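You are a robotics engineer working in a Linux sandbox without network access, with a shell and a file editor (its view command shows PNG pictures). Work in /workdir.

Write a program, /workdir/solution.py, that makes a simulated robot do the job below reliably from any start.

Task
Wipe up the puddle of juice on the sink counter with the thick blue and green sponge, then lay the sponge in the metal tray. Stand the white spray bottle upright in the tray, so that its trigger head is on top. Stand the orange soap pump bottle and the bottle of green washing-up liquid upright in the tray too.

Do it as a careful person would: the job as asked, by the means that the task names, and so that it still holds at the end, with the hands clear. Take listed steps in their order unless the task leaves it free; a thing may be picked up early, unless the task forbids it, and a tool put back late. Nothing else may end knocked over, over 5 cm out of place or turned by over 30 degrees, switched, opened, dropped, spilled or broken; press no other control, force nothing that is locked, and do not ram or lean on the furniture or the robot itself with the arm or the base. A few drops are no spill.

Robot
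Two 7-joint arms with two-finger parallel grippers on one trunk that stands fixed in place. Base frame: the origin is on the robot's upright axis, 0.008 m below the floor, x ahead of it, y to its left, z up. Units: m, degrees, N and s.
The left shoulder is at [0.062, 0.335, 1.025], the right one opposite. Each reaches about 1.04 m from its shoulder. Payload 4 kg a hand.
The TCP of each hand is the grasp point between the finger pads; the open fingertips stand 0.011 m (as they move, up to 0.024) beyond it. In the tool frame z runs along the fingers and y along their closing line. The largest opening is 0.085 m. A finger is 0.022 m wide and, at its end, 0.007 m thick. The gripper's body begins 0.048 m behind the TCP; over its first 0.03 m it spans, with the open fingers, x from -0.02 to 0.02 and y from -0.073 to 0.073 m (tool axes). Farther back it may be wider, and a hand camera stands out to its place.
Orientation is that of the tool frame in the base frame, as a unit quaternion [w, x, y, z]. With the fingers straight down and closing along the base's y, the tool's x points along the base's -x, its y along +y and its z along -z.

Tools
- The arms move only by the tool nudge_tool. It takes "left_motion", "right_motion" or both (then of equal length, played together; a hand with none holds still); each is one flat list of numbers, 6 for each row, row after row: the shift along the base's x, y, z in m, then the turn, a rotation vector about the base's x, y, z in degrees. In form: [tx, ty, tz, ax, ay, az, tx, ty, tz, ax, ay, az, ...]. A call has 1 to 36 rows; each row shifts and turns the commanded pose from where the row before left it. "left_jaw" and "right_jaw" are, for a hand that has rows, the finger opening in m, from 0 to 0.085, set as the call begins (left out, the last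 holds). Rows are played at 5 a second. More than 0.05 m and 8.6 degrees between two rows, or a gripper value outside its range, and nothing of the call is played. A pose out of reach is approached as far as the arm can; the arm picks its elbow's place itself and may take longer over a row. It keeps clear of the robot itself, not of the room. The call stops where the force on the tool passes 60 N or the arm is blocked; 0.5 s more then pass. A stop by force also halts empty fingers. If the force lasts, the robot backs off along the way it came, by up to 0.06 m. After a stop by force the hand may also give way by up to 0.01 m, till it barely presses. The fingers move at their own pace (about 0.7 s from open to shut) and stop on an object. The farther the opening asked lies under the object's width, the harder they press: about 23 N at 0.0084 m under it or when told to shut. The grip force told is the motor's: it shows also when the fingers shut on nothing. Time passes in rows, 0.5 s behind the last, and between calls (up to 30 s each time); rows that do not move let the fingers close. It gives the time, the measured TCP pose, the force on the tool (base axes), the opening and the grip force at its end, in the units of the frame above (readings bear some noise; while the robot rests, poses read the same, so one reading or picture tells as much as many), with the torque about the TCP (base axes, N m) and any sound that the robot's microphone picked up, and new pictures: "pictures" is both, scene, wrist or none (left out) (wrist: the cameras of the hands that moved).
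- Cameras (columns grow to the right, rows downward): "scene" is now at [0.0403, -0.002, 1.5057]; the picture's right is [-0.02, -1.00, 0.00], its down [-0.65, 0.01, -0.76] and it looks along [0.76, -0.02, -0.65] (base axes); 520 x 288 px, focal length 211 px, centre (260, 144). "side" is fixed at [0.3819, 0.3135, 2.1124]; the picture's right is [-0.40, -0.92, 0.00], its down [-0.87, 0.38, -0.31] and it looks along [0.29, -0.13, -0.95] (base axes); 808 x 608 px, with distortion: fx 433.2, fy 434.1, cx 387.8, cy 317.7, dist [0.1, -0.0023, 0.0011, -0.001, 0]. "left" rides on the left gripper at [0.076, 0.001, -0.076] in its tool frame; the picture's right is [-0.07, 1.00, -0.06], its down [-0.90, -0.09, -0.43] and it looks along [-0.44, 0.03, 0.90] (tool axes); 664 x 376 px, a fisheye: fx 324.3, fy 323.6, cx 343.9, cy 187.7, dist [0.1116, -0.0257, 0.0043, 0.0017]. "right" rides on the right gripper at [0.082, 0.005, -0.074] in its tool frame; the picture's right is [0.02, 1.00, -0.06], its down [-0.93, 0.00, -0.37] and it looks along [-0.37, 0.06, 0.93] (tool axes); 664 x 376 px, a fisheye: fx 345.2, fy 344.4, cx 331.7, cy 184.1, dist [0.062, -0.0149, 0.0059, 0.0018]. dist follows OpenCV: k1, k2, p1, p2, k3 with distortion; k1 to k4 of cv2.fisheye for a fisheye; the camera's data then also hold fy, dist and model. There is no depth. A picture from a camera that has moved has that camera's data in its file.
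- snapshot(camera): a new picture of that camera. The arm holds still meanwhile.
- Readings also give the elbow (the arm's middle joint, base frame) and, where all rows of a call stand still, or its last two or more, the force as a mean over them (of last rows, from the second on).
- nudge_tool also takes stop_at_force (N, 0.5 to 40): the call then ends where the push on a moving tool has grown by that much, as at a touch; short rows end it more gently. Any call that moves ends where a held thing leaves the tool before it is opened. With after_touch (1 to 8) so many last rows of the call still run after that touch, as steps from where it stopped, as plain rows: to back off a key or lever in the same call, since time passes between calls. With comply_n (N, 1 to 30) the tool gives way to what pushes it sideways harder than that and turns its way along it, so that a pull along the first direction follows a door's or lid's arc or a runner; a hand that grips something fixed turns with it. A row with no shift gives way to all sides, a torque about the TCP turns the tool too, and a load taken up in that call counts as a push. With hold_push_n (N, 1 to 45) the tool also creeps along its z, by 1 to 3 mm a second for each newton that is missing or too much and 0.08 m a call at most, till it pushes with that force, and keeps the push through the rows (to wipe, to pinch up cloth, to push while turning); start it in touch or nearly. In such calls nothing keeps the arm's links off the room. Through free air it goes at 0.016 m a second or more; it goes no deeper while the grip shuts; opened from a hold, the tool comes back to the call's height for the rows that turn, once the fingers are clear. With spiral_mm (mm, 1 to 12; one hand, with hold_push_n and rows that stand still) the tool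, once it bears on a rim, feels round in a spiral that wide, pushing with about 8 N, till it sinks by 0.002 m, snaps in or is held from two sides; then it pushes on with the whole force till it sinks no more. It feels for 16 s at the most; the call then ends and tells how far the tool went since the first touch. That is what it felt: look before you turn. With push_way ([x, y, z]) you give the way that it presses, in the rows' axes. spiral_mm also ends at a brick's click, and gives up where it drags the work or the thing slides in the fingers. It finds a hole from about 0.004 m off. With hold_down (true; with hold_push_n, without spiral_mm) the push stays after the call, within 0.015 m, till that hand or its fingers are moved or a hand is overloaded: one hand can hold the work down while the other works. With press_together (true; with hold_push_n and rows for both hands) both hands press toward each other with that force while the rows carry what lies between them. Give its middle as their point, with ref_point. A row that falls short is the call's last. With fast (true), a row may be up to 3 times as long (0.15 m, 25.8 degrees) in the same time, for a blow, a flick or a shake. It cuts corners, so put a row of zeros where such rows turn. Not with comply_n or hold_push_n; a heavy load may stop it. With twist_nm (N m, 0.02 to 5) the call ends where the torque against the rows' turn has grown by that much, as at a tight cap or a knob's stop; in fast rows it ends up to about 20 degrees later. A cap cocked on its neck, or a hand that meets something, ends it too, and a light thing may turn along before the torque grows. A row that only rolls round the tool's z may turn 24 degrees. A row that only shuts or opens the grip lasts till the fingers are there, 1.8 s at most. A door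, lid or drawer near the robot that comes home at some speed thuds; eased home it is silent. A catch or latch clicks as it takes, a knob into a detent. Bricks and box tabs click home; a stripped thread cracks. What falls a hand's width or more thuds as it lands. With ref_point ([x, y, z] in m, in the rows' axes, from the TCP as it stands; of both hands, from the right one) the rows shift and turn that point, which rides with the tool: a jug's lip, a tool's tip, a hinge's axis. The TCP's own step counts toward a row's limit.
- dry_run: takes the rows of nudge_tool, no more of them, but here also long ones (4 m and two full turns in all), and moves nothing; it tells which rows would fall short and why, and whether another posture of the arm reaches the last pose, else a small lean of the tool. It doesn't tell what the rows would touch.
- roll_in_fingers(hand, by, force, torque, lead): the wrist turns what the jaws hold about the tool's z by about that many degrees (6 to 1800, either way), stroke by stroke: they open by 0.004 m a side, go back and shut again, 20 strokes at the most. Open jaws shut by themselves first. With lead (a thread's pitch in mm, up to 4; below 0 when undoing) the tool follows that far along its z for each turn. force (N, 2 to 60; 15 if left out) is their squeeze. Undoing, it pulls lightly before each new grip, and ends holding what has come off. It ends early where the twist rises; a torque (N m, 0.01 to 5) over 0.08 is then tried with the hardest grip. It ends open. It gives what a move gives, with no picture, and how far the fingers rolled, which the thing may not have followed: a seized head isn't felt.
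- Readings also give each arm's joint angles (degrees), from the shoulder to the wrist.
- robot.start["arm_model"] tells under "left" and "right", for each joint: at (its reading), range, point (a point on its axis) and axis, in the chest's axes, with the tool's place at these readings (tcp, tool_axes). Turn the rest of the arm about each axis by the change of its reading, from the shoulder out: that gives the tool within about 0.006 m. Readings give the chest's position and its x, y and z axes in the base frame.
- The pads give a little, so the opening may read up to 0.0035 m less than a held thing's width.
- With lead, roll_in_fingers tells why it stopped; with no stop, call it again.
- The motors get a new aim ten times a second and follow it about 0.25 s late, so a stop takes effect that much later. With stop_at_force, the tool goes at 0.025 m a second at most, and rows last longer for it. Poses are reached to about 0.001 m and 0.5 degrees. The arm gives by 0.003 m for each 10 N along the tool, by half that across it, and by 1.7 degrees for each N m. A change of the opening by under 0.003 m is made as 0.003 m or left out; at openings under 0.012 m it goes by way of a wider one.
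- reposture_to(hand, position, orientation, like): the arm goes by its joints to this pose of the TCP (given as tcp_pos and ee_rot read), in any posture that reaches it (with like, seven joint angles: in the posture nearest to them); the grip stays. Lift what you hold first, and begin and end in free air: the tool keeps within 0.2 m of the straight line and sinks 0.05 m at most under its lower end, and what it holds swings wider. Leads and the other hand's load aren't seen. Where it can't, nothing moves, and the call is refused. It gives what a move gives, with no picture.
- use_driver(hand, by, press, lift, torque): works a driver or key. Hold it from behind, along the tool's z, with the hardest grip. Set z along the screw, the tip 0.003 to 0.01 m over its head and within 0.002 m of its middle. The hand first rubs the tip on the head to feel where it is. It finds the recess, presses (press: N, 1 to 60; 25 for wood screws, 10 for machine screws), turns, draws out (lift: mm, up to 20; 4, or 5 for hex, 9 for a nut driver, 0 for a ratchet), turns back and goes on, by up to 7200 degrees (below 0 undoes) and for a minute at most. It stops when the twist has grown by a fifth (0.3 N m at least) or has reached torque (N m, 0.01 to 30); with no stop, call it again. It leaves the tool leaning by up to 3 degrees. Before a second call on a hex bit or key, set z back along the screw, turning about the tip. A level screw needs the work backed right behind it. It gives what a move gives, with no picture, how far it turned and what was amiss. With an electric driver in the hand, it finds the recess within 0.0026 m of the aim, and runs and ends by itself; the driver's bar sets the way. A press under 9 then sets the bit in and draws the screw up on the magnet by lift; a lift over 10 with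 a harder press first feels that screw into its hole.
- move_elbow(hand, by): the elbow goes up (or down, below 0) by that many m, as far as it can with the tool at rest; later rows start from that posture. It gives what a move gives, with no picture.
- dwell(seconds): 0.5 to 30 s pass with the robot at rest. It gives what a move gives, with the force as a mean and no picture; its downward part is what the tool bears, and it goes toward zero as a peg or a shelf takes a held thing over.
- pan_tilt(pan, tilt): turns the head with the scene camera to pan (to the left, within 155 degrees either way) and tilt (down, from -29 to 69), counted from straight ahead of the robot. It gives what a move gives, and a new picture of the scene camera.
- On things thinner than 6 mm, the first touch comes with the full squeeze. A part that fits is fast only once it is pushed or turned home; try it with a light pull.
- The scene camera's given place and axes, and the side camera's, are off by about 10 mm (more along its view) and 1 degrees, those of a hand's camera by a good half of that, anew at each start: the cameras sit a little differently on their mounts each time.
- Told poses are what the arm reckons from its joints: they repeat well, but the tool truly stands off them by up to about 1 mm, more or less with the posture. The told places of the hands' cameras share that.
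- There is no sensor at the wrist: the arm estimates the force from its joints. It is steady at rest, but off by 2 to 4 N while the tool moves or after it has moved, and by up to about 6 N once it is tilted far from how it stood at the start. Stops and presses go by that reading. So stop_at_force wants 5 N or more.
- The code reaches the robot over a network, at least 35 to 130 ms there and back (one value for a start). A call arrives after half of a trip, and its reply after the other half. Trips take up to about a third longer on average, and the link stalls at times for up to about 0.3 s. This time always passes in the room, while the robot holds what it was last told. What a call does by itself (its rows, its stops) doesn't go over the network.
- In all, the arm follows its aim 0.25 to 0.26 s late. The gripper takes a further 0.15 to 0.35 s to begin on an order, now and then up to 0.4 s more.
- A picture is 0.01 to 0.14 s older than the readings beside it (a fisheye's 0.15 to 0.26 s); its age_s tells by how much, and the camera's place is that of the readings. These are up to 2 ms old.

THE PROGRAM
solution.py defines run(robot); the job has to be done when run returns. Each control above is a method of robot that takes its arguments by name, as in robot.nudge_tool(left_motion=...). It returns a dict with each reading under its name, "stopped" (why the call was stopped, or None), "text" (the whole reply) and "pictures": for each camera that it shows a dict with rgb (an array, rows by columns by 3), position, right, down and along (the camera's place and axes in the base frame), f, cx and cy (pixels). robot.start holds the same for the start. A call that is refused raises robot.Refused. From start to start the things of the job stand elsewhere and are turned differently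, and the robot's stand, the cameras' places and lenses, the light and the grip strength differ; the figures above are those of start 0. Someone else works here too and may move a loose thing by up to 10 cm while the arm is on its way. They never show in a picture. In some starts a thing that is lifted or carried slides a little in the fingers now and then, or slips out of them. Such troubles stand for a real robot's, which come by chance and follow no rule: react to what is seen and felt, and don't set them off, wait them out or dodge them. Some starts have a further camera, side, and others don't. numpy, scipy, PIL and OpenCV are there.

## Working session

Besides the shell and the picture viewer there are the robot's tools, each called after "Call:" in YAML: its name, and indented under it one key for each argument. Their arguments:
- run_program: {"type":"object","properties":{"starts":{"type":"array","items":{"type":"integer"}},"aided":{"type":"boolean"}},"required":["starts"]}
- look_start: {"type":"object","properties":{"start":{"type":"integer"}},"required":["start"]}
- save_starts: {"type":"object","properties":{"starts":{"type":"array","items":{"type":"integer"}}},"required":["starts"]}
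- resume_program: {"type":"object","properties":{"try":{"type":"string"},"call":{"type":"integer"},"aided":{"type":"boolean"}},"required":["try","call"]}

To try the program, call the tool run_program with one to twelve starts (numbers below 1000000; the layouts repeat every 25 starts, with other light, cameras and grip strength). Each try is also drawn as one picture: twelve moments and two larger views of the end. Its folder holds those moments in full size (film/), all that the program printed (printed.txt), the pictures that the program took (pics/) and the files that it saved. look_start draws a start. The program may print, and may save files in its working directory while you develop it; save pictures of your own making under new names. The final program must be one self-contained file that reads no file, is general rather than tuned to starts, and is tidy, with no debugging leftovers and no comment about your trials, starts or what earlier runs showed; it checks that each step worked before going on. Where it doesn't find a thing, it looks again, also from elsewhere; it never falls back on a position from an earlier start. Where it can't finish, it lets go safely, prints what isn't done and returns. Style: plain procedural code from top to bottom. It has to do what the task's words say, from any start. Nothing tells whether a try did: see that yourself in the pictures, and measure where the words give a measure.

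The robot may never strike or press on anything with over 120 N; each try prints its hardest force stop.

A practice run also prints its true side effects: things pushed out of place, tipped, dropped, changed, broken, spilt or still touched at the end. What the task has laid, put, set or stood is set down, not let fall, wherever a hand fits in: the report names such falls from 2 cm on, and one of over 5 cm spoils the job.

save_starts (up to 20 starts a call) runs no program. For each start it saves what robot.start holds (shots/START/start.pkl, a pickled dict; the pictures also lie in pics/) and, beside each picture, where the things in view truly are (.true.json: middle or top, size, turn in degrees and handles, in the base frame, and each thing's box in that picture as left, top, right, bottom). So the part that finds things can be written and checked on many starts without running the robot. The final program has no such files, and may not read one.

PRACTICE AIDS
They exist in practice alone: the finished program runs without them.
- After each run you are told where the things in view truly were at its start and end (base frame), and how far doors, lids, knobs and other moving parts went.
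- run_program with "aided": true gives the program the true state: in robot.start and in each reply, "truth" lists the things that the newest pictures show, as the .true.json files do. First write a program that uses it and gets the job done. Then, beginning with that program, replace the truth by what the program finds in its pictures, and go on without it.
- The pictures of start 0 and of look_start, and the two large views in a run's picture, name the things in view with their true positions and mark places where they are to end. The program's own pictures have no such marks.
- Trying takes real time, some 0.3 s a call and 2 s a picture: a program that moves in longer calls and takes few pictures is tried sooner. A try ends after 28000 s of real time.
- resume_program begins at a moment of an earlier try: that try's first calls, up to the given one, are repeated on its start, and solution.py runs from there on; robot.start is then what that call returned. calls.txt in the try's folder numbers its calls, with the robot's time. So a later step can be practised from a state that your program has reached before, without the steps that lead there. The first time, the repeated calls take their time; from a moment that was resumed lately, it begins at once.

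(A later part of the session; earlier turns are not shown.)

```bash
cd /workdir && cat src/10_geometry.py src/15_shapes.py src/20_robot.py src/30_camera.py
```

```text
"""Wipes up the puddle with the sponge and puts the sponge and three bottles into the tray.

The things are found by fitting simple solid models to the colours in the pictures. Every
move is planned against those models, and every step is checked by sight or touch.
Poses are 4 x 4 matrices in the base frame; lengths are in metres, angles in degrees.
"""
from types import SimpleNamespace

import cv2
import numpy as np
from scipy import ndimage
from scipy.spatial import cKDTree
from scipy.spatial.transform import Rotation

HANDS = ("left", "right")
SIDE = {"left": 1, "right": -1}
SPONGE, TRAY, TOWEL = "sponge", "tray", "paper towel"
SPRAY, SOAP, LIQUID = "spray bottle", "soap bottle", "washing-up liquid"
BOTTLES = (SPRAY, SOAP, LIQUID)
UP = np.array([0.0, 0.0, 1.0])
OPEN = 0.085                    # widest opening of the fingers
RIM, TRAY_FLOOR = 0.025, 0.004  # heights of the tray above the counter
LIFT = 0.046                    # height above the counter at which things are carried
SPONGE_SQUEEZE = 0.044          # opening with which the soft sponge is held
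STEM_GRIP = 0.012               # opening under which the soap bottle is held by its pump's stem
HOVER = 0.1                     # distance from which the hand looks at a thing before it closes in
ROOM = 0.05                     # clearance beyond which more is of no use
HOPELESS = 25                   # cost from which on a plan is given up
ATTEMPTS = 9                    # how often a thing is tried at the most
PASSES = 3                      # how often the puddle is wiped at the most
TRAY_CORNERS = ((1, 1), (1, -1), (-1, 1), (-1, -1))


# ---------------------------------------------------------------- geometry

def pose(position=(0, 0, 0), axes=np.eye(3)):
    """One pose or a stack of poses from positions and rotation matrices."""
    position, axes = np.asarray(position, float), np.asarray(axes, float)
    result = np.zeros(np.broadcast_shapes(position.shape[:-1], axes.shape[:-2]) + (4, 4))
    result[..., :3, :3], result[..., :3, 3], result[..., 3, 3] = axes, position, 1
    return result


def turn(vector):
    return Rotation.from_rotvec(vector, degrees=True).as_matrix()


def turn_about_z(angle):
    return turn(np.multiply.outer(angle, UP))


def turn_between(first, second):
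    """The rotation vector that turns the first pose into the second."""
    return Rotation.from_matrix(second[..., :3, :3] @ first[:3, :3].T).as_rotvec(degrees=True)


def transform(poses, points):
    return np.asarray(points) @ np.swapaxes(poses[..., :3, :3], -1, -2) + poses[..., None, :3, 3]


def shifted(poses, shift):
    return pose(poses[..., :3, 3] + shift, poses[..., :3, :3])


def blend(first, second, shares):
    """Poses on the straight way from one pose to another."""
    shares = np.asarray(shares, float)[:, None]
    return pose(first[:3, 3] + shares * (second[:3, 3] - first[:3, 3]),
                turn(shares * turn_between(first, second)) @ first[:3, :3])


def steps(path, shift=0.04, spin=8):
    """Poses along a path, no more than this shift and turn apart."""
    result = [[path[0]]]
    for first, second in zip(path, path[1:]):
        count = int(np.ceil(max(length((second - first)[:3, 3]) / shift, length(turn_between(first, second)) / spin)))
        if count:
            result.append(blend(first, second, np.arange(1, count + 1) / count))
    return np.concatenate(result)


def backed(poses, distance):
    """Tool poses drawn back along the fingers."""
    return poses @ pose(-distance * UP)


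def heading_of(vector):
    return np.degrees(np.arctan2(vector[..., 1], vector[..., 0]))


def direction(heading):
    return turn_about_z(heading)[..., 0]


def length(vectors):
    return np.linalg.norm(vectors, axis=-1)


def tilt_of(thing_pose):
    return np.degrees(np.arccos(np.clip(thing_pose[2, 2], -1, 1)))


def tool_axes(heading, pitch):
    """Fingers along a heading and pitched down, closing level, with the camera on top."""
    level = np.array([[0, 0, 1], [0, -1, 0], [1, 0, 0]], float)
    return turn_about_z(heading) @ turn(np.multiply.outer(pitch, [0, 1, 0])) @ level


def grid(*axes):
    return np.stack(np.meshgrid(*axes, indexing="ij"), -1).reshape(-1, len(axes)).astype(float)


def climb(score, start, strides, rounds):
    """Pattern search for a maximum; the strides are halved in each round."""
    best = np.array(start, float)
    top = score(best)
    for halvings in range(rounds):
        for _ in range(12):
            before = best
            for move in np.diag(strides) / 2 ** halvings:
                for trial in (best + move, best - move):
                    value = score(trial)
                    if value > top:
                        best, top = trial, value
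                        break
            if best is before:
                break
            value = score(2 * best - before)
            if value > top:
                best, top = 2 * best - before, value
    return best, top


# ---------------------------------------------------------------- shapes of the things
# A shape is a list of convex parts (colour, corner points). Its origin is the middle of its
# foot, z points to its top and x lies along its broad side.

def ovals(*rings):
    """Points of a solid with oval sections, each given as height, half width and half depth."""
    around = direction(np.arange(0, 360, 22.5))
    return np.concatenate([around * (wide, deep, 0) + UP * height for height, wide, deep in rings])


def cylinder(low, high, radius):
    return ovals((low, radius, radius), (high, radius, radius))


def slab(half_depth, *outline):
    return np.array([(x, y, z) for x, z in outline for y in (-half_depth, half_depth)])


def block(half_length, half_width, low, high, rounding):
    around = direction(np.arange(15, 360, 30))
    outline = np.sign(around) * (half_length - rounding, half_width - rounding, 0) + around * rounding
    return np.r_[outline + UP * low, outline + UP * high]


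def tray_shape(size):
    return [("clear", block(size / 2, size * 0.361, 0, 0.02, 0.005)),
            ("grey", block(size / 2, size * 0.361, RIM - 0.001, RIM, 0.005))]


SHAPES = {
    TRAY: tray_shape(0.36),
    TOWEL: [("white", cylinder(0.02, 0.28, 0.046)),
            ("white", slab(0.008, (0, 0.28), (0.075, 0.28), (0.16, 0.125), (0.03, 0.1))),
            ("white", slab(0.008, (0.16, 0.125), (0.215, 0.02), (0.205, 0.005), (0.03, 0.1))),
            ("clear", cylinder(0, 0.02, 0.08)),
            ("clear", cylinder(0.28, 0.312, 0.012))],
    SPONGE: [("foam", block(0.045, 0.03, 0, 0.023, 0.005)),
             ("green", block(0.045, 0.03, 0.024, 0.032, 0.005))],
    SPRAY: [("label", ovals((0, 0.048, 0.026), (0.008, 0.0515, 0.029), (0.1, 0.052, 0.029))),
            ("white", ovals((0.1, 0.052, 0.029), (0.115, 0.049, 0.028), (0.13, 0.042, 0.025),
                            (0.183, 0.0138, 0.0138))),
            ("white", cylinder(0.183, 0.208, 0.0135)),
            ("teal", cylinder(0.208, 0.227, 0.016)),
            ("teal", cylinder(0.227, 0.24, 0.0105)),
            ("teal", slab(0.0075, (0.031, 0.244), (0.039, 0.246), (0.045, 0.222), (0.038, 0.222))),
            ("teal", slab(0.0075, (0.045, 0.222), (0.038, 0.222), (0.036, 0.203), (0.042, 0.203))),
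            ("teal", slab(0.008, (0.045, 0.252), (0.058, 0.252), (0.058, 0.268), (0.045, 0.268))),
            ("white", slab(0.012, (0.045, 0.248), (0.045, 0.27), (-0.022, 0.268), (-0.032, 0.258),
                           (-0.02, 0.238), (0.015, 0.24))),
            ("white", slab(0.012, (-0.032, 0.258), (-0.04, 0.233), (-0.035, 0.227), (-0.02, 0.238)))],
    SOAP: [("orange", ovals((0, 0.026, 0.017), (0.008, 0.0305, 0.0205), (0.058, 0.033, 0.0225),
                            (0.102, 0.0245, 0.018), (0.12, 0.013, 0.013))),
           ("orange", cylinder(0.12, 0.138, 0.013)),
           ("clear", cylinder(0.138, 0.162, 0.004)),
           ("orange", cylinder(0.162, 0.172, 0.012)),
           ("orange", slab(0.0035, (0, 0.164), (0.038, 0.164), (0.038, 0.171), (0, 0.171)) @ turn_about_z(127))],
    LIQUID: [("glossy green", ovals((0, 0.04, 0.023), (0.01, 0.042, 0.0248), (0.099, 0.042, 0.0248))),
             ("green", ovals((0.099, 0.042, 0.0248))),
             ("plastic", ovals((0.099, 0.044, 0.0265), (0.12, 0.044, 0.0265), (0.135, 0.04, 0.024),
                               (0.176, 0.0135, 0.0135))),
             ("cap", cylinder(0.176, 0.203, 0.015))],
}


def corners(shape):
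    return np.concatenate([points for _, points in shape])


def filled(shape, spacing=0.013):
    """Points that fill a shape."""
    shares = np.linspace(0, 1, 15)[:, None, None, None]
    points = np.concatenate([(part + shares * (part[:, None] - part)).reshape(-1, 3) for _, part in shape])
    return points[np.unique(np.round(points / spacing) @ [1, 1e3, 1e6], return_index=True)[1]]


BULK = {name: filled(shape) for name, shape in SHAPES.items() if name != TRAY}
BOXES = {name: np.array([(part.min(0), part.max(0)) for _, part in shape]) for name, shape in SHAPES.items()}
WEIGHT = {SPONGE: 0.3, SPRAY: 8.0, SOAP: 2.7, LIQUID: 3.5}  # newtons


# ---------------------------------------------------------------- the robot's body

def tool_pose(reading, hand):
    w, x, y, z = reading[hand + "_ee_rot"]
    return pose(reading[hand + "_tcp_pos"], Rotation.from_quat([x, y, z, w]).as_matrix())


def joint_angles(reading, hand):
    return np.array(reading[hand + "_joint angles"])


def arm_from_model(start, hand):
    model, chest = start["arm_model"][hand], np.array(start["chest position"])
    arm = SimpleNamespace(at=np.array(model["at"]), limits=np.array(model["range"]),
                          points=chest + model["point"], axes=np.array(model["axis"]),
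                          tool=pose(chest + model["tcp"], np.transpose(model["tool_axes"])))
    tool, points, axes = forward(arm, np.zeros(7))
    arm.shoulder = np.array([*points[0, :2], points[1, 2]])
    arm.upper, arm.fore, arm.hand = np.diff([*points[1::2, 2], tool[2, 3]])
    arm.signs = np.sign(axes.sum(1))
    return arm


def forward(arm, joints):
    """The tool pose, and a point and the axis of each joint."""
    chain, points, axes = np.eye(4), [], []
    for point, axis, spin in zip(arm.points, arm.axes, turn(arm.axes * (joints - arm.at)[:, None])):
        points.append(chain[:3, :3] @ point + chain[:3, 3])
        axes.append(chain[:3, :3] @ axis)
        chain = chain @ pose(point - spin @ point, spin)
    return chain @ arm.tool, np.array(points), np.array(axes)


def fingertip(opening):
    """How far the fingertips stand beyond the TCP; the fingers swing on links."""
    return 0.057 * np.sqrt(1 - (opening / 0.114 - 0.094) ** 2) - 0.0323


def hand_boxes(opening):
    """The hand as boxes (lowest and highest corner) in the tool frame; the pads come first."""
    half, tip = opening / 2, fingertip(opening)
    finger = [[(-0.011, half, tip - 0.0375), (0.011, half + 0.0075, tip)],
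              [(-0.008, half, tip - 0.04), (0.008, half + 0.014, tip - 0.01)],
              [(-0.0195, half, tip - 0.055), (0.0195, half + 0.014, tip - 0.038)],
              [(-0.014, half + 0.01, -0.08), (0.014, half + 0.032, tip - 0.044)]]
    boxes = [np.sort(np.array(box) * (1, side, 1), 0) for box in finger for side in (1, -1)]
    boxes += [[(-0.02, -0.05, -0.08), (0.02, 0.05, -0.048)],
              [(-0.02, -0.07, -0.11), (0.02, 0.07, -0.056)],
              [(-0.038, -0.043, -0.15), (0.038, 0.043, -0.072)],
              [(0.03, -0.025, -0.115), (0.105, 0.025, -0.062)],
              [(0.03, -0.05, -0.175), (0.085, 0.05, -0.135)],
              [(-0.044, -0.044, -0.35), (0.044, 0.044, -0.14)]]
    return np.array(boxes)


# ---------------------------------------------------------------- cameras

def project(view, points):
    """Pixel positions of base-frame points."""
    x, y, z = np.moveaxis((points - view.pose[:3, 3]) @ view.pose[:3, :3], -1, 0)
    radius = np.hypot(x, y) + 1e-9
    scale = np.interp(np.arctan2(radius, z), view.angles, view.radii) / radius
    return np.stack([x * scale, y * scale], -1) * view.focal + view.centre


def sample(image, pixels):
    """Image values at pixel positions, zero outside the picture."""
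    flat = np.float32(pixels).reshape(-1, 2)
    rows = np.pad(flat, ((0, -len(flat) % 512), (0, 0))).reshape(-1, 512, 2)
    values = cv2.remap(image, rows, None, cv2.INTER_LINEAR).reshape((-1,) + image.shape[2:])
    return values[:len(flat)].reshape(pixels.shape[:-1] + image.shape[2:])


def fill_hull(image, pixels, value):
    cv2.fillConvexPoly(image, cv2.convexHull(np.int32(np.round(pixels * 16))), value, cv2.LINE_8, 4)


def make_view(world, camera, picture, reading):
    """A picture together with its lens, its place and the robot's state."""
    angles = np.linspace(0, 1.5, 300)
    if picture.get("model") == "fisheye":
        radii = angles * np.polyval([*picture["dist"][::-1], 1], angles ** 2)
    else:
        radii = np.tan(angles)
    told = pose(picture["position"], np.c_[picture["right"], picture["down"], picture["along"]])
    return SimpleNamespace(camera=camera, rgb=np.asarray(picture["rgb"], np.uint8), reading=reading,
                           told=told, pose=told @ world.mounts[camera], angles=angles, radii=radii,
                           focal=np.array([picture["f"], picture.get("fy", picture["f"])]),
                           centre=np.array([picture["cx"], picture["cy"]]) - 0.5)


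def robot_mask(world, view):
    """True where the robot's own arms hide the room."""
    mask = np.zeros(view.rgb.shape[:2], np.uint8)
    ball = grid(*[(-1, 0, 1)] * 3)
    ball = 0.058 * ball / np.maximum(length(ball), 1)[:, None]
    for hand in HANDS:
        boxes = hand_boxes(view.reading[hand + "_width"])[:8 if hand == view.camera else None]
        solids = [transform(tool_pose(view.reading, hand), grid(*box.T)) for box in boxes]
        joints = forward(world.arms[hand], joint_angles(view.reading, hand))[1]
        for first, second in zip(joints[[0, 1, 3]], joints[[1, 3, 5]]):
            stops = np.linspace(first, second, 6)
            solids += [np.r_[ball + a, ball + b] for a, b in zip(stops, stops[1:])]
        for solid in solids:
            solid = solid[(solid - view.pose[:3, 3]) @ view.pose[:3, 2] > 0.01]
            if len(solid):
                fill_hull(mask, project(view, solid), 1)
    return cv2.dilate(mask, np.ones((7, 7), np.uint8)) > 0


def locate_camera_by_fingers(views):
    """The shift of a hand camera, in its own axes, that lays the pads' edges onto the pictures."""
    first = views[0]
    (_, inner, back), (top, outer, tip) = hand_boxes(first.reading[first.camera + "_width"])[0]
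    edges = [[(top, outer, back), (top, outer, tip)], [(top, outer, tip), (top, inner, tip)],
             [(top, inner, back), (top, inner, tip)], [(top, inner, tip), (-top, inner, tip)],
             [(-top, inner, tip), (-top, inner, back)]]
    points = np.array([np.linspace(a, b, 14)[1:-1] * (1, side, 1) for a, b in edges for side in (1, -1)])
    points = transform(tool_pose(first.reading, first.camera), points)
    images = [np.log(cv2.GaussianBlur(np.float32(view.rgb), (0, 0), 1) + 20) for view in views]

    def contrast(shifts):
        pixels = project(first, points - (np.atleast_2d(shifts) @ first.pose[:3, :3].T)[:, None, None])
        across = np.gradient(pixels, axis=-2)[..., ::-1] * (1, -1)
        across *= 1.5 / length(across)[..., None]
        pixels, across = pixels.reshape(len(pixels), -1, 2), across.reshape(len(pixels), -1, 2)
        steps = [length(sample(image, pixels + across) - sample(image, pixels - across)) for image in images]
        inside = pixels[..., 1] < first.rgb.shape[0] - 3
        return (np.sqrt(np.mean(steps, 0)) * inside).sum(1) / (inside.sum(1) + 10)

    shifts = grid(*[np.arange(-0.012, 0.0121, 0.001)] * 2, np.arange(-0.018, 0.0181, 0.002))
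    start = shifts[np.argmax(contrast(shifts))]
    return climb(lambda shift: contrast(shift)[0], start, [0.0005, 0.0005, 0.001], 3)[0]


def ramp(values, zero, one):
    return np.clip((values - zero) / (one - zero), 0, 1)


def chroma(view):
    """The logarithms of red over green and of blue over green."""
    logs = np.log(cv2.GaussianBlur(np.float32(view.rgb), (0, 0), 0.7) + 8)
    return logs[..., ::2] - logs[..., 1:2]


def colour_cast(views):
    """The chroma that grey things have in these pictures."""
    values = np.concatenate([chroma(view)[(view.rgb.min(2) > 70) & (view.rgb.max(2) < 250)] for view in views])
    cast = np.zeros(2, np.float32)
    for reach in (0.16, 0.12, 0.08, 0.08):
        near = length(values - cast) < reach
        if near.any():
            cast = np.median(values[near], 0)
    return cast


def classify(world, view):
    """Gives the view its map, from 0 to 1, of each colour."""
    red, blue = np.moveaxis(chroma(view) - world.casts[view.camera], -1, 0)
    view.hidden = robot_mask(world, view) | (view.rgb.max(2) < 8)
    bright = cv2.GaussianBlur(np.float32(view.rgb.max(2)), (0, 0), 0.7)
    slope = blue / np.maximum(-red, 0.01)
    grey = ramp(np.hypot(red, blue), 0.2, 0.08)
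    white = grey * ramp(bright, 60, 190)
    teal = ramp(-red, 0.15, 0.45) * ramp(abs(slope), 0.45, 0.25)
    view.colours = {
        "grey": grey, "white": white, "teal": teal,
        "label": np.maximum(white, ramp(-red, 0.03, 0.12) * ramp(slope, 0.45, 0.25)),
        "warm": ramp(red, 0.03, 0.13) * ramp(red - blue, 0.15, 0.35),
        "orange": ramp(red, 0.28, 0.55) * ramp(bright, 60, 130),
        "green": ramp(-red - 0.38 * blue, 0.1, 0.3) * ramp(-blue, 0.02, 0.16) * ramp(-slope, 0.2, 0.4),
        "blue": ramp(blue - red, 0.1, 0.28) * ramp(slope, 0.3, 0.5) * ramp(-red, 0, 0.06),
        "yellow": ramp(-blue, 0.12, 0.3) * ramp(red, 0, 0.06) * ramp(red, 0.38, 0.3)}
    view.colours["foam"] = 0.6 * view.colours["blue"]
    view.colours["glossy green"] = 0.35 + 0.5 * view.colours["green"]
    view.colours["cap"] = 0.2 + grey * (0.5 + 0.3 * ramp(bright / (cv2.blur(bright, (45, 45)) + 1), 1.05, 1.4))
    view.colours["plastic"] = 0.5 + 0.2 * ramp(bright, 90, 40)
    view.colours["clear"] = np.full_like(grey, 0.5)
    return view


def align_on_tiles(world, views):
    """Finds the counter's height, and the cameras' small turns, at which all pictures show
    the same pattern of tiles."""
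    area = grid(np.arange(-0.1, 1.3, 0.006), np.arange(-1.1, 1.1, 0.006))
    layers = []
    for view in views:
        yellow, blue = view.colours["yellow"], view.colours["blue"]
        layers.append(np.dstack([yellow - blue, yellow + blue]) * ~view.hidden[..., None])

    def disagreement(images, poses, points):
        seen = np.array([sample(image, project(SimpleNamespace(**dict(vars(view), pose=place)), points))
                         for view, image, place in zip(views, images, poses)])
        sign, weight = seen[..., 0] / (seen[..., 1] + 0.01), ramp(seen[..., 1], 0.5, 0.7)
        mean = (sign * weight).sum(0) / (weight.sum(0) + 1e-6)
        return (sign - mean) * weight, mean, weight

    def mounts(values):
        result = {"scene": pose(0.008 * values[6:9], turn(0.7 * values[9:12]))}
        for hand, spin in zip(HANDS, (values[:3], values[3:6])):
            view = next(view for view in views if view.camera == hand)
            fingers = (np.linalg.inv(view.told) @ tool_pose(view.reading, hand))[:3, 3]
            result[hand] = pose(fingers, turn(0.4 * spin)) @ pose(-fingers) @ world.mounts[hand]
        return result

    def at_height(points, height):
        return np.c_[points, np.full(len(points), height)]

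    def misses(values):
        trial = mounts(values)
        poses = [view.told @ trial[view.camera] for view in views]
        return disagreement(images, poses, at_height(borders, height + 0.03 * values[12]))[0].ravel()

    images = [cv2.GaussianBlur(layer, (0, 0), view.focal[0] / 90) for view, layer in zip(views, layers)]
    poses = [view.pose for view in views]
    height = min(np.arange(0.78, 1.06, 0.01),
                 key=lambda z: np.sum(disagreement(images, poses, at_height(area[::5], z))[0] ** 2))
    _, mean, weight = disagreement(images, poses, at_height(area, height))
    borders = area[(abs(mean) < 0.85) & (weight.sum(0) > 1.9)]
    values = np.zeros(13)
    for spread in (0.6, 0.4, 0.3, 0.2, 0.2, 0.2, 0.2):
        errors = misses(values)
        slopes = np.array([(misses(values + step) - misses(values - step)) / 0.4 for step in 0.2 * np.eye(13)])
        weighted = slopes / (1 + (errors / spread) ** 2)
        values -= np.linalg.solve(weighted @ slopes.T + 0.5 * np.eye(13), weighted @ errors + 0.5 * values)
    world.mounts, world.height = mounts(values), height + 0.03 * values[12]


def calibrate(world, views):
    """Finds each camera's colour cast and its seat on its mount, and the counter's height."""
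    for camera in world.mounts:
        own = [view for view in views if view.camera == camera]
        world.casts[camera] = colour_cast(own)
        if camera in HANDS:
            world.mounts[camera] = pose(locate_camera_by_fingers(own))
    for view in views:
        view.pose = view.told @ world.mounts[view.camera]
        classify(world, view)
    align_on_tiles(world, views)
    for view in views:
        view.pose = view.told @ world.mounts[view.camera]
```

```bash
cd /workdir && cat src/35_counter.py src/40_things.py src/45_puddle.py src/50_room.py
```

```text
# ---------------------------------------------------------------- the counter

def mosaic(views, colour, points):
    """The mean share of a colour at these points, and how many pictures show each point."""
    total = count = 0
    for view in views:
        layers = np.float32(np.dstack([view.colours[colour], np.ones(view.hidden.shape)]) * ~view.hidden[..., None])
        values = sample(layers, project(view, points))
        total, count = total + values[..., 0], count + values[..., 1]
    return total / (count + 1e-6), count


def find_counter(world, views):
    """Finds the direction toward the wall from the borders between the tiles, and how far along it
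    the tiles begin and end. The floor may be yellow and the wall blue, so each colour tells only one edge."""
    xs = np.arange(-0.1, 1.5, 0.004)
    points = grid(xs, np.arange(-1.1, 1.1, 0.004), [world.height]).reshape(len(xs), -1, 3)
    tiles, slopes = {}, {}
    for colour in ("blue", "yellow"):
        share, count = mosaic(views, colour, points)
        shown = ndimage.minimum_filter(count, 9) > 1.5
        tiles[colour] = points[(share > 0.6) & shown]
        slopes[colour] = np.dstack([shown * ndimage.gaussian_filter(share, 2, order) for order in ((1, 0), (0, 1))])
    borders = np.maximum(-np.sum(slopes["blue"] * slopes["yellow"], -1), 0)
    heading = heading_of(borders.ravel() @ direction(4 * heading_of(slopes["blue"] - slopes["yellow"]).ravel())) / 4
    world.wallward = min((direction(angle) for angle in (heading - 90, heading, heading + 90) if abs(angle) < 90),
                         key=lambda way: np.std(tiles["blue"] @ way))

    def edge(colour, sign, percentile):
        rises = np.maximum(sign * slopes[colour] @ world.wallward[:2], 0)
        bins = np.percentile(tiles[colour] @ world.wallward, percentile) + np.arange(-0.15, 0.15, 0.002)
        profile = np.histogram(points @ world.wallward, bins, weights=rises)[0]
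        return bins[np.argmax(ndimage.gaussian_filter1d(profile, 2))]

    world.front, world.back = edge("blue", 1, 2), edge("yellow", -1, 97)


def counter_spots(world, spacing, overhang=0.0):
    """A grid of points on the counter, in rows along the wall."""
    xs = np.arange(world.front - overhang, world.back, spacing)
    spots = grid(xs, np.arange(-1.1, 1.1, spacing), [world.height]) @ turn_about_z(heading_of(world.wallward)).T
    return spots.reshape(len(xs), -1, 3)


# ---------------------------------------------------------------- finding the things

# The likeness from which on a thing counts as seen; they are looked for in this order.
LIKE = {SOAP: 0.45, SPRAY: 0.42, SPONGE: 0.6, LIQUID: 0.58, TRAY: 0.4, TOWEL: 0.3}


def paint(view, shape, place):
    """The window of the picture around a shape, the number of the part that shows in each of
    its pixels, and the pixels that a centimetre spans there. None if it is out of sight."""
    points = transform(place, corners(shape))
    pixels, distances = project(view, points), length(points - view.pose[:3, 3])
    span = int(np.clip(0.01 * view.focal[0] / distances.mean(), 2, 12))
    low = np.maximum(pixels.min(0).astype(int) - span - 2, 0)
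    high = np.minimum(pixels.max(0).astype(int) + span + 3, view.hidden.shape[::-1])
    if (high <= low).any():
        return None
    parts = np.zeros((high - low)[::-1], np.uint8)
    ends = np.cumsum([0] + [len(points) for _, points in shape])
    depths = np.add.reduceat(distances, ends[:-1]) / np.diff(ends)
    depths += [colour in ("clear", "plastic") for colour, _ in shape]
    for index in np.argsort(-depths):
        fill_hull(parts, pixels[ends[index]:ends[index + 1]] - low, int(index) + 1)
    return np.s_[low[1]:high[1], low[0]:high[0]], parts, span


def in_sight(world, view, names):
    """True where neither the robot nor one of these things is in the way."""
    shown = ~view.hidden
    for name in names:
        painted = paint(view, world.shapes[name], world.things[name])
        if painted:
            shown[painted[0]] &= cv2.dilate(painted[1], np.ones((3, 3), np.uint8)) == 0
    return shown


def evidence(world, name, view, place=None):
    """For each colour of a thing, how much each pixel speaks for (+1) or against (-1) it.
    Pixels say nothing where the robot or a nearer thing is in the way."""
    limit = np.inf if place is None or name == TRAY else length((place - view.pose)[:2, 3]) + 0.02
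    shown = in_sight(world, view, [other for other, at in world.things.items()
                                   if other not in (name, TRAY) and length((at - view.pose)[:2, 3]) < limit])
    return view, {colour: np.float32((2 * view.colours[colour] - 1) * shown) for colour, _ in world.shapes[name]}, shown


def agreement(evidences, shape, place):
    """The sum of the evidence over the pixels that a shape would cover."""
    total = 0
    for view, gains, _ in evidences:
        painted = paint(view, shape, place)
        for number, (colour, _) in enumerate(shape if painted else [], 1):
            total += gains[colour][painted[0]][painted[1] == number].sum()
    return total


def colour_sums(view, shown, shape, place, colour):
    """The amount of a colour and the area, in square centimetres, where a shape would show that
    colour; then the same for a band around it."""
    painted = paint(view, shape, place)
    if not painted:
        return np.zeros((2, 2))
    window, parts, span = painted
    inside = np.array([False] + [own.endswith(colour) for own, _ in shape])[parts]
    around = cv2.dilate(np.uint8(inside), np.ones((2 * span + 1,) * 2, np.uint8)) > parts
    patches = [view.colours[colour][window][patch & shown[window]] for patch in (inside, around)]
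    return np.array([(patch.sum(), len(patch)) for patch in patches]) / span ** 2


def likeness(evidences, shape, place):
    """Near 1 where the pictures show the shape's colours inside its outline and not around it."""
    contrasts = []
    for colour in {colour.split()[-1] for colour, _ in shape} - {"clear", "plastic", "cap", "foam"}:
        amounts, areas = sum(colour_sums(view, shown, shape, place, colour) for view, _, shown in evidences).T
        contrasts.append(amounts / (areas + 2) @ (1, -0.7))
    return np.mean(contrasts)


def sightings(evidences, shape, place):
    """In how many of the pictures a shape would show; a part of it counts as a part."""
    points = transform(place, corners(shape))
    return sum(sample(np.float32(shown), project(view, points)).mean() for view, _, shown in evidences)


def resting_poses(world, name, upset):
    """The ways in which a thing can rest on the counter at the origin, before any turn about z."""
    spins = [(0, 0, 0)]
    if upset and name not in (TRAY, TOWEL):
        spins += [(90, 0, 0), (180 if name == SPONGE else -90, 0, 0)]
    shape = world.shapes[name]
    return [pose((*-(axes @ shape[0][1].mean(0))[:2], -(corners(shape) @ axes[2]).min()), axes) for axes in turn(spins)]


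def rough_places(world, name, views, spots, rest):
    """The few spots and turns at which sample points of the shape best meet their colours."""
    turns = np.arange(0, 180 if name == TRAY else 360, 20)
    scores = np.zeros((len(turns), len(spots)))
    for view in views:
        shown = evidence(world, name, view)[2]
        for colour, points in world.shapes[name]:
            middle = points.mean(0)
            probes = [(middle, 1)]
            if name == TRAY:
                probes = [(middle + scale * (point - middle), weight) for point in points[1:12:3]
                          for scale, weight in ((0.4, 1), (0.85, 1), (1.2, -1))]
            for probe, weight in probes if colour != "clear" else []:
                offsets = turn_about_z(turns) @ transform(rest, [probe])[0]
                pixels = project(view, spots + offsets[:, None])
                scores += weight * sample(np.float32((view.colours[colour] - 0.25) * shown), pixels)
    found = []
    for _ in range(8):
        row, column = np.unravel_index(np.argmax(scores), scores.shape)
        found.append([*spots[column, :2], turns[row]])
        scores[:, length(spots - spots[column]) < 0.05] = -np.inf
    return found


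def find(world, name, views, around=None, upset=False):
    """The resting pose of a thing that fits the pictures best, and its likeness."""
    spots = counter_spots(world, 0.012, 0.04).reshape(-1, 3)
    if around is not None:
        spots = spots[length((spots - around)[:, :2]) < (0.35 if upset else 0.16)]
    shape, candidates = world.shapes[name], []

    def placed(values, rest):
        spot = np.array([*values[:2], world.height])
        raised = name != TRAY and TRAY in world.things and depth_in_tray(world, spot) > 0
        return pose(spot + raised * TRAY_FLOOR * UP, turn_about_z(values[2])) @ rest

    def settle(values, rest, strides, rounds):
        seen = [evidence(world, name, view, placed(values, rest)) for view in views]
        values, score = climb(lambda trial: agreement(seen, shape, placed(trial, rest)), values, strides, rounds)
        place = placed(values, rest)
        in_view = ramp(sightings(seen, shape, place), 0, 0.5 * len(views))
        return SimpleNamespace(values=values, rest=rest, score=score, likeness=in_view * likeness(seen, shape, place))

    for rest in resting_poses(world, name, upset):
        for values in rough_places(world, name, views, spots, rest):
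            candidates.append(settle(values, rest, (0.01, 0.01, 20), 1))
    best = max(candidates, key=lambda fit: fit.likeness)
    best = max((settle(best.values + (0, 0, spin), best.rest, (0.006, 0.006, 20), 2) for spin in (0, 90, 180, 270)),
               key=lambda fit: fit.score)
    best = settle(best.values, best.rest, (0.002, 0.002, 4), 3)
    return placed(best.values, best.rest), best.likeness


def depth_in_tray(world, points):
    """How far points lie inside the tray's rim, seen from above."""
    local = (points - world.things[TRAY][:3, 3]) @ world.things[TRAY][:3, :2]
    return (corners(world.shapes[TRAY]).max(0)[:2] - abs(local)).min(-1)


def fit_tray_size(world, views):
    """Refines the tray's pose together with its size."""
    place = world.things[TRAY]
    seen = [evidence(world, TRAY, view) for view in views]

    def moved(values):
        return place @ pose((*values[:2], 0), turn_about_z(values[2]))

    best, _ = climb(lambda values: agreement(seen, tray_shape(values[3]), moved(values)),
                    (0, 0, 0, 0.36), (0.004, 0.004, 2, 0.01), 4)
    world.things[TRAY], world.shapes[TRAY] = moved(best), tray_shape(best[3])


def search(world, name, views, around=None):
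    """Looks for a thing, standing or else lying, and notes its pose. Tells whether it was found."""
    place, quality = find(world, name, views, around)
    if quality < LIKE[name] + 0.15:
        place, quality = find(world, name, views, around, upset=True)
    if quality < LIKE[name]:
        return False
    new, world.things[name] = name not in world.things, place
    if new and name == TRAY:
        fit_tray_size(world, views)
    return True


def relocate(world, name, views):
    """Follows a thing that was seen before. Tells whether these pictures show it."""
    place, shape = world.things[name], world.shapes[name]
    views = [view for view in views if name != TRAY or view.pose[2, 3] > world.height + 0.45]
    seen = [evidence(world, name, view, place) for view in views]
    if sightings(seen, shape, place) < 0.6:
        return False

    def moved(values):
        return pose(place[:3, 3] + (*values[:2], 0), turn_about_z(values[2]) @ place[:3, :3])

    best, _ = climb(lambda values: agreement(seen, shape, moved(values)), (0, 0, 0), (0.004, 0.004, 6), 4)
    if length(best[:2]) > 0.015 or likeness(seen, shape, moved(best)) < 0.75 * LIKE[name]:
        return search(world, name, views, place[:3, 3])
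    world.things[name] = moved(best)
    return True


def locate_in_hand(world, hold, views):
    """The pose of the held thing, which may have slid down or swung between the fingers.
    Each change has to earn its price in evidence."""
    tool, before = tool_pose(world.reading, hold.hand), world.things[hold.name]
    if hold.name == SOAP and world.reading[hold.hand + "_width"] < STEM_GRIP:
        # Shut on the pump's stem, the fingers fill the gap under its head and so lie square to it.
        axes = tool_axes(heading_of(hold.grip[:3, 2]), 0) @ turn_about_z(180 * (hold.grip[2, 0] < 0))
        return tool @ np.linalg.inv(backed(pose(0.15 * UP, axes), 0.004))
    shape = [(colour.split()[-1], points) for colour, points in world.shapes[hold.name]]
    seen = [evidence(world, hold.name, view, before) for view in views]
    weights = [length(transform(before, corners(shape)) - view.pose[:3, 3]).min() ** 1.5 for view in views]
    for view, gains, shown in seen:
        for colour in gains:  # evidence counts from midway between the thing and its background
            amounts, areas = colour_sums(view, shown, shape, before, colour).T
            gains[colour] -= np.clip(np.mean((2 * amounts - areas) / (areas + 0.5)), -0.8, 0.8) * shown

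    def moved(values):
        swing, spin, lean = values[3:]
        tipping = turn((0, swing, 0) + lean * np.cross((0, 1, 0), hold.grip[2, :3]))
        return tool @ pose(values[:3], tipping) @ np.linalg.inv(hold.grip) @ pose(axes=turn_about_z(spin))

    def score(values):
        total = np.dot([agreement([one], shape, moved(values)) for one in seen], weights)
        price = abs(values) @ (1, 5, 1, 0.006, 0.0005, 0.007) + 20 * max(tool[2, :3] @ values[:3], 0)
        return total - abs(total) * price

    start = max((np.r_[-slide * tool[2, :3], 0, 0, 0] for slide in np.arange(0, 0.05, 0.004)), key=score)
    return moved(climb(score, start, (0.006, 0.002, 0.006, 4, 8, 4), 4)[0])


# ---------------------------------------------------------------- finding the puddle

def bare_counter(world, views, points):
    """A top view of a 2 mm grid on the counter, without the robot and the things. Juice absorbs
    green light, so it gives the slopes of green and of green over red, and the bends of green."""
    derivatives = weights = 0
    for view in views:
        shown = in_sight(world, view, world.things)
        shown &= cv2.blur(view.colours["warm"] + view.colours["blue"], (5, 5)) > 0.5
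        pixels = project(view, points)
        weight = cv2.erode(np.float32(sample(np.float32(shown), pixels) > 0.99), np.ones((9, 9), np.uint8))
        weight *= (view.focal[0] / 300 / length(points - view.pose[:3, 3])) ** 2
        red, green, _ = np.moveaxis(np.log(sample(np.float32(view.rgb), pixels) + 20), -1, 0)
        layers = [(green, (1, 0)), (green, (0, 1)), (green - red, (1, 0)), (green - red, (0, 1)),
                  (green, (2, 0)), (green, (1, 1)), (green, (0, 2))]
        derivatives = derivatives + weight * [ndimage.gaussian_filter(layer, 1.4, order) for layer, order in layers]
        weights = weights + weight
    return np.split(derivatives / (weights + 1e-9), [2, 4])


def redness(world, views, outline):
    """For the visible points inside an outline, how much redder they are than the tile around."""
    middle = outline.mean(0)
    scales = np.r_[np.sqrt(np.linspace(0.02, 0.9, 12)), 1.4, 1.5, 1.6]
    points = middle + scales[:, None, None] * (outline - middle)
    total = weights = 0
    for view in views:
        pixels = project(view, points)
        shown = cv2.erode(np.float32(in_sight(world, view, world.things)), np.ones((5, 5), np.uint8))
        shown = (sample(shown, pixels) > 0.99) & (sample(view.colours["warm"], pixels) > 0.5)
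        red = sample(chroma(view), pixels)[..., 0]
        if shown[12:].sum() > 20:
            weight = shown[:12] * view.focal[0] / length(middle - view.pose[:3, 3])
            total, weights = total + weight * (red[:12] - np.median(red[12:][shown[12:]])), weights + weight
    return np.extract(weights, total / np.maximum(weights, 1))


def find_puddle(world, views, least):
    """The oval on the tiles along which a sharp, dark rim is most distinct, and the juice's tint.
    None if it is less distinct than asked."""
    points = counter_spots(world, 0.002)
    slopes, tints, bends = (part / (ndimage.uniform_filter(np.linalg.norm(part, axis=0), 15) + 0.002)
                            for part in bare_counter(world, views, points))
    normals = direction(np.arange(0, 360, 10))[:, :2]

    def along(factors, layers):
        return np.float32(np.clip(np.tensordot(factors, layers, 1), -1, 1))

    rims = [along([x * x, 2 * x * y, y * y], bends) + along([x, y], tints)
            + np.roll(along([x, y], slopes), (-round(1.5 * x), -round(1.5 * y)), (0, 1)) / 2 for x, y in normals]
    outline, best = None, least
    for radius, heading in grid(np.arange(13, 27, 1.5), np.arange(0, 180, 30)):
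        oval = turn_about_z(heading)[:2, :2] * (radius * 1.15, radius / 1.15)
        offsets = np.int32(np.round(normals @ oval / length(normals @ oval)[:, None] @ oval.T))
        arcs = np.array([np.roll(rim, -offset, (0, 1)) for rim, offset in zip(rims, offsets)])
        arcs = arcs.reshape((9, -1) + arcs.shape[1:]).mean(1) / 2.5
        scores = (arcs.mean(0) - 0.5 * arcs.std(0)) * np.sqrt(radius / 20)
        if scores.max() > best:
            middle = np.unravel_index(np.argmax(scores), scores.shape)
            outline, best = points[tuple(np.clip(middle + offsets, 0, np.array(scores.shape) - 1).T)], scores.max()
    if outline is None:
        return None
    tint = np.median(np.r_[redness(world, views, outline), 0])
    return SimpleNamespace(outline=outline, tint=tint, passes=0, gone=False)


def juice_left(world, views):
    """Whether the puddle's tint or its rim still shows."""
    puddle, rim = world.puddle, find_puddle(world, views, 0.42)
    stained = redness(world, views, puddle.outline) > max(0.6 * puddle.tint, 0.04)
    return (stained.sum() >= 0.02 * len(stained)
            or rim is not None and length((rim.outline - puddle.outline).mean(0)) < 0.04)


# ---------------------------------------------------------------- reach and room

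def wrist_and_elbow(arm, poses):
    """Where they are for these tool poses if the elbow is held high."""
    wrist = poses[..., :3, 3] - arm.hand * poses[..., :3, 2]
    span = length(wrist - arm.shoulder)[..., None]
    line = (wrist - arm.shoulder) / span
    rise = UP - line * line[..., 2:]
    back = (span ** 2 + arm.fore ** 2 - arm.upper ** 2) / (2 * span)
    height = np.sqrt(np.maximum(arm.fore ** 2 - back ** 2, 0))
    return wrist, wrist - back * line + height * rise / length(rise)[..., None]


def strain(arm, poses, name):
    """How awkward tool poses are for an arm that holds a thing: nearly stretched or folded, the wrist
    straight or sharply bent, or too great a load on the shoulder. Infinite if they are out of reach."""
    wrist, elbow = wrist_and_elbow(arm, poses)
    bend = np.degrees(np.arccos(np.clip(np.sum((wrist - elbow) * poses[..., :3, 2], -1) / arm.fore, -1, 1)))
    span = length(wrist - arm.shoulder)
    slack = arm.upper + arm.fore - span
    moment = 20 * (elbow + wrist - 2 * arm.shoulder) + (12.5 + WEIGHT[name]) * (poses[..., :3, 3] - arm.shoulder)
    cost = (ramp(slack, 0.06, 0.008) ** 2 + ramp(span, 0.42, 0.27) ** 2 + ramp(bend, 70, 112) ** 2
            + ramp(bend, 22, 5) ** 2 + 10 * ramp(length(moment[..., :2]), 33, 38) ** 3)
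    return np.where((slack > 0.008) & (span > 0.27) & (bend < 112) & (poses[..., 2, 2] < 0.1), cost, np.inf)


def limbs(shoulder, wrist, elbow):
    """Points along the upper arm and the forearm."""
    return np.concatenate([np.linspace((shoulder + elbow) / 2, elbow, 4, axis=-2),
                           np.linspace(elbow, wrist, 6, axis=-2)], -2)


def track(arm, joints, path):
    """The joint angles at the end of a path and points along the arm on the way, if the joints
    always move as little as they can and the elbow is kept up. None if the arm can't follow."""
    limits, passed = arm.limits + (4, -4), []
    if abs(joints[2]) < 55:
        limits[2] = -35, 35
    for target in path:
        for _ in range(12):
            tool, points, axes = forward(arm, joints)
            miss = np.r_[(target - tool)[:3, 3], np.radians(turn_between(tool, target))]
            if length(miss) < 0.004:
                break
            slopes = np.r_[np.cross(axes, tool[:3, 3] - points).T, axes.T]
            change = np.degrees(slopes.T @ np.linalg.solve(slopes @ slopes.T + 1e-5 * np.eye(6), miss))
            if abs(joints[2]) >= limits[2, 1] and change[2] * joints[2] > 0:
                slopes[:, 2] = 0
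                change = np.degrees(slopes.T @ np.linalg.solve(slopes @ slopes.T + 1e-5 * np.eye(6), miss))
            joints = np.clip(joints + change / max(1, length(change) / 20), *limits.T)
        else:
            return None
        passed.append(limbs(*points[[1, 5, 3]]))
    return joints, np.array(passed)


def obstacles(world, without=None, rim=True):
    """Points of the things on the counter."""
    points = [transform(place, BULK[name]) for name, place in world.things.items() if name not in (TRAY, without)]
    if rim:
        outline = corners(world.shapes[TRAY])[-12:] - 0.01 * UP
        points.append(transform(world.things[TRAY], np.concatenate(np.linspace(outline, np.roll(outline, 1, 0), 20))))
    return cKDTree(np.concatenate([np.empty((0, 3))] + points))


def gaps(world, boxes, poses, points):
    """For each pose of some boxes, their distance to the nearest point or the wall, up to ROOM."""
    low, high = boxes.min((0, 1)) - ROOM, boxes.max((0, 1)) + ROOM
    middles = transform(poses, [(low + high) / 2])[:, 0]
    nearby = points.query_ball_point(middles.mean(0), length(middles - middles.mean(0)).max() + length(high - low) / 2)
    local = np.swapaxes(poses[:, :3, :3], 1, 2) @ (points.data[nearby].T - poses[:, :3, 3:])
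    near = ((local > low[:, None]) & (local < high[:, None])).all(1)
    local = np.swapaxes(local, 1, 2)[near][:, None]
    distances = length(np.maximum(np.maximum(boxes[:, 0] - local, local - boxes[:, 1]), 0)).min(1)
    result = np.minimum(world.back + 0.008 - extent(boxes, poses, world.wallward), ROOM)
    np.minimum.at(result, np.nonzero(near)[0], distances)
    return result


def extent(boxes, poses, way):
    """For each pose of some boxes, how far they reach in a direction."""
    return (boxes * (way @ poses[:, :3, :3])[:, None, None]).max(2).sum(2).max(1) + poses[:, :3, 3] @ way


def cramp(gap):
    """The cost of passing something at this distance."""
    return 3 * (1 - np.maximum(gap, 0) / ROOM) ** 3 + 20 * ramp(gap, 0.008, 0)


def arm_cramp(world, arm_points, points):
    distances, _ = points.query(arm_points, distance_upper_bound=2 * ROOM)
    distances = np.minimum(distances, np.maximum(arm_points[..., 2] - world.height,
                                                 world.front - 0.05 - arm_points @ world.wallward))
    return cramp(np.minimum(distances.min(1) - 0.05, ROOM))


def hand_cramp(world, hand, poses, opening, points):
    """The cost of having the hand and arm at these poses; infinite if they meet the counter."""
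    arm, boxes = world.arms[hand], hand_boxes(opening)
    cost = (cramp(gaps(world, boxes, poses, points))
            + arm_cramp(world, limbs(arm.shoulder, *wrist_and_elbow(arm, poses)), points))
    return np.where(-extent(boxes, poses, -UP) > world.height + 0.001, cost, np.inf)


def best_path(world, hand, joints, paths, cost_along, points):
    """The cheapest of these paths that the arm can follow, with its cost and last joint angles."""
    options = []
    for path in map(steps, paths):
        costs = cost_along(path)
        options.append((costs.max() + costs.mean() + length(np.diff(path[:, :3, 3], axis=0)).sum(), path))
    best = SimpleNamespace(cost=np.inf, path=None, joints=joints)
    for cost, path in sorted(options, key=lambda option: option[0]):
        tracked = cost < best.cost and track(world.arms[hand], joints, path)
        if tracked:
            cost += arm_cramp(world, tracked[1], points).max() + ramp(abs(tracked[0][::2]).max(), 120, 175)
            if cost < best.cost:
                best = SimpleNamespace(cost=cost, path=path, joints=tracked[0])
    return best


def ready_joints(arm, place):
    """A posture high over the things that faces a tool pose, with the elbow up and the wrist unwound."""
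    inward = arm.signs[0] * heading_of(wrist_and_elbow(arm, place)[0] - arm.shoulder)
    return np.array([min(inward, 45), 5, 0, 45, 0, 85, 0])


def plan_route(world, hand, place, opening, joints=None):
    """A way for the empty hand from high up to a pose among the things, or, given its joint
    angles there, the way back up."""
    arm, points = world.arms[hand], obstacles(world)
    top = forward(arm, ready_joints(arm, place))[0]
    vias = [place, backed(place, 0.08)]
    for height in (0.1, 0.25):
        reach = wrist_and_elbow(arm, place)[0] + height * UP - arm.shoulder
        vias.append(shifted(place, height * UP - max(1 - (arm.upper + arm.fore - 0.03) / length(reach), 0) * reach))
    if joints is None:
        joints, paths = ready_joints(arm, place), [[top, via, place] for via in vias]
    else:
        paths = [[place, via, pose(top[:3, 3], end[:3, :3])] for end in blend(top, place, (0, 0.5, 1)) for via in vias]
    return best_path(world, hand, joints, paths, lambda path: hand_cramp(world, hand, path, opening, points), points)
```

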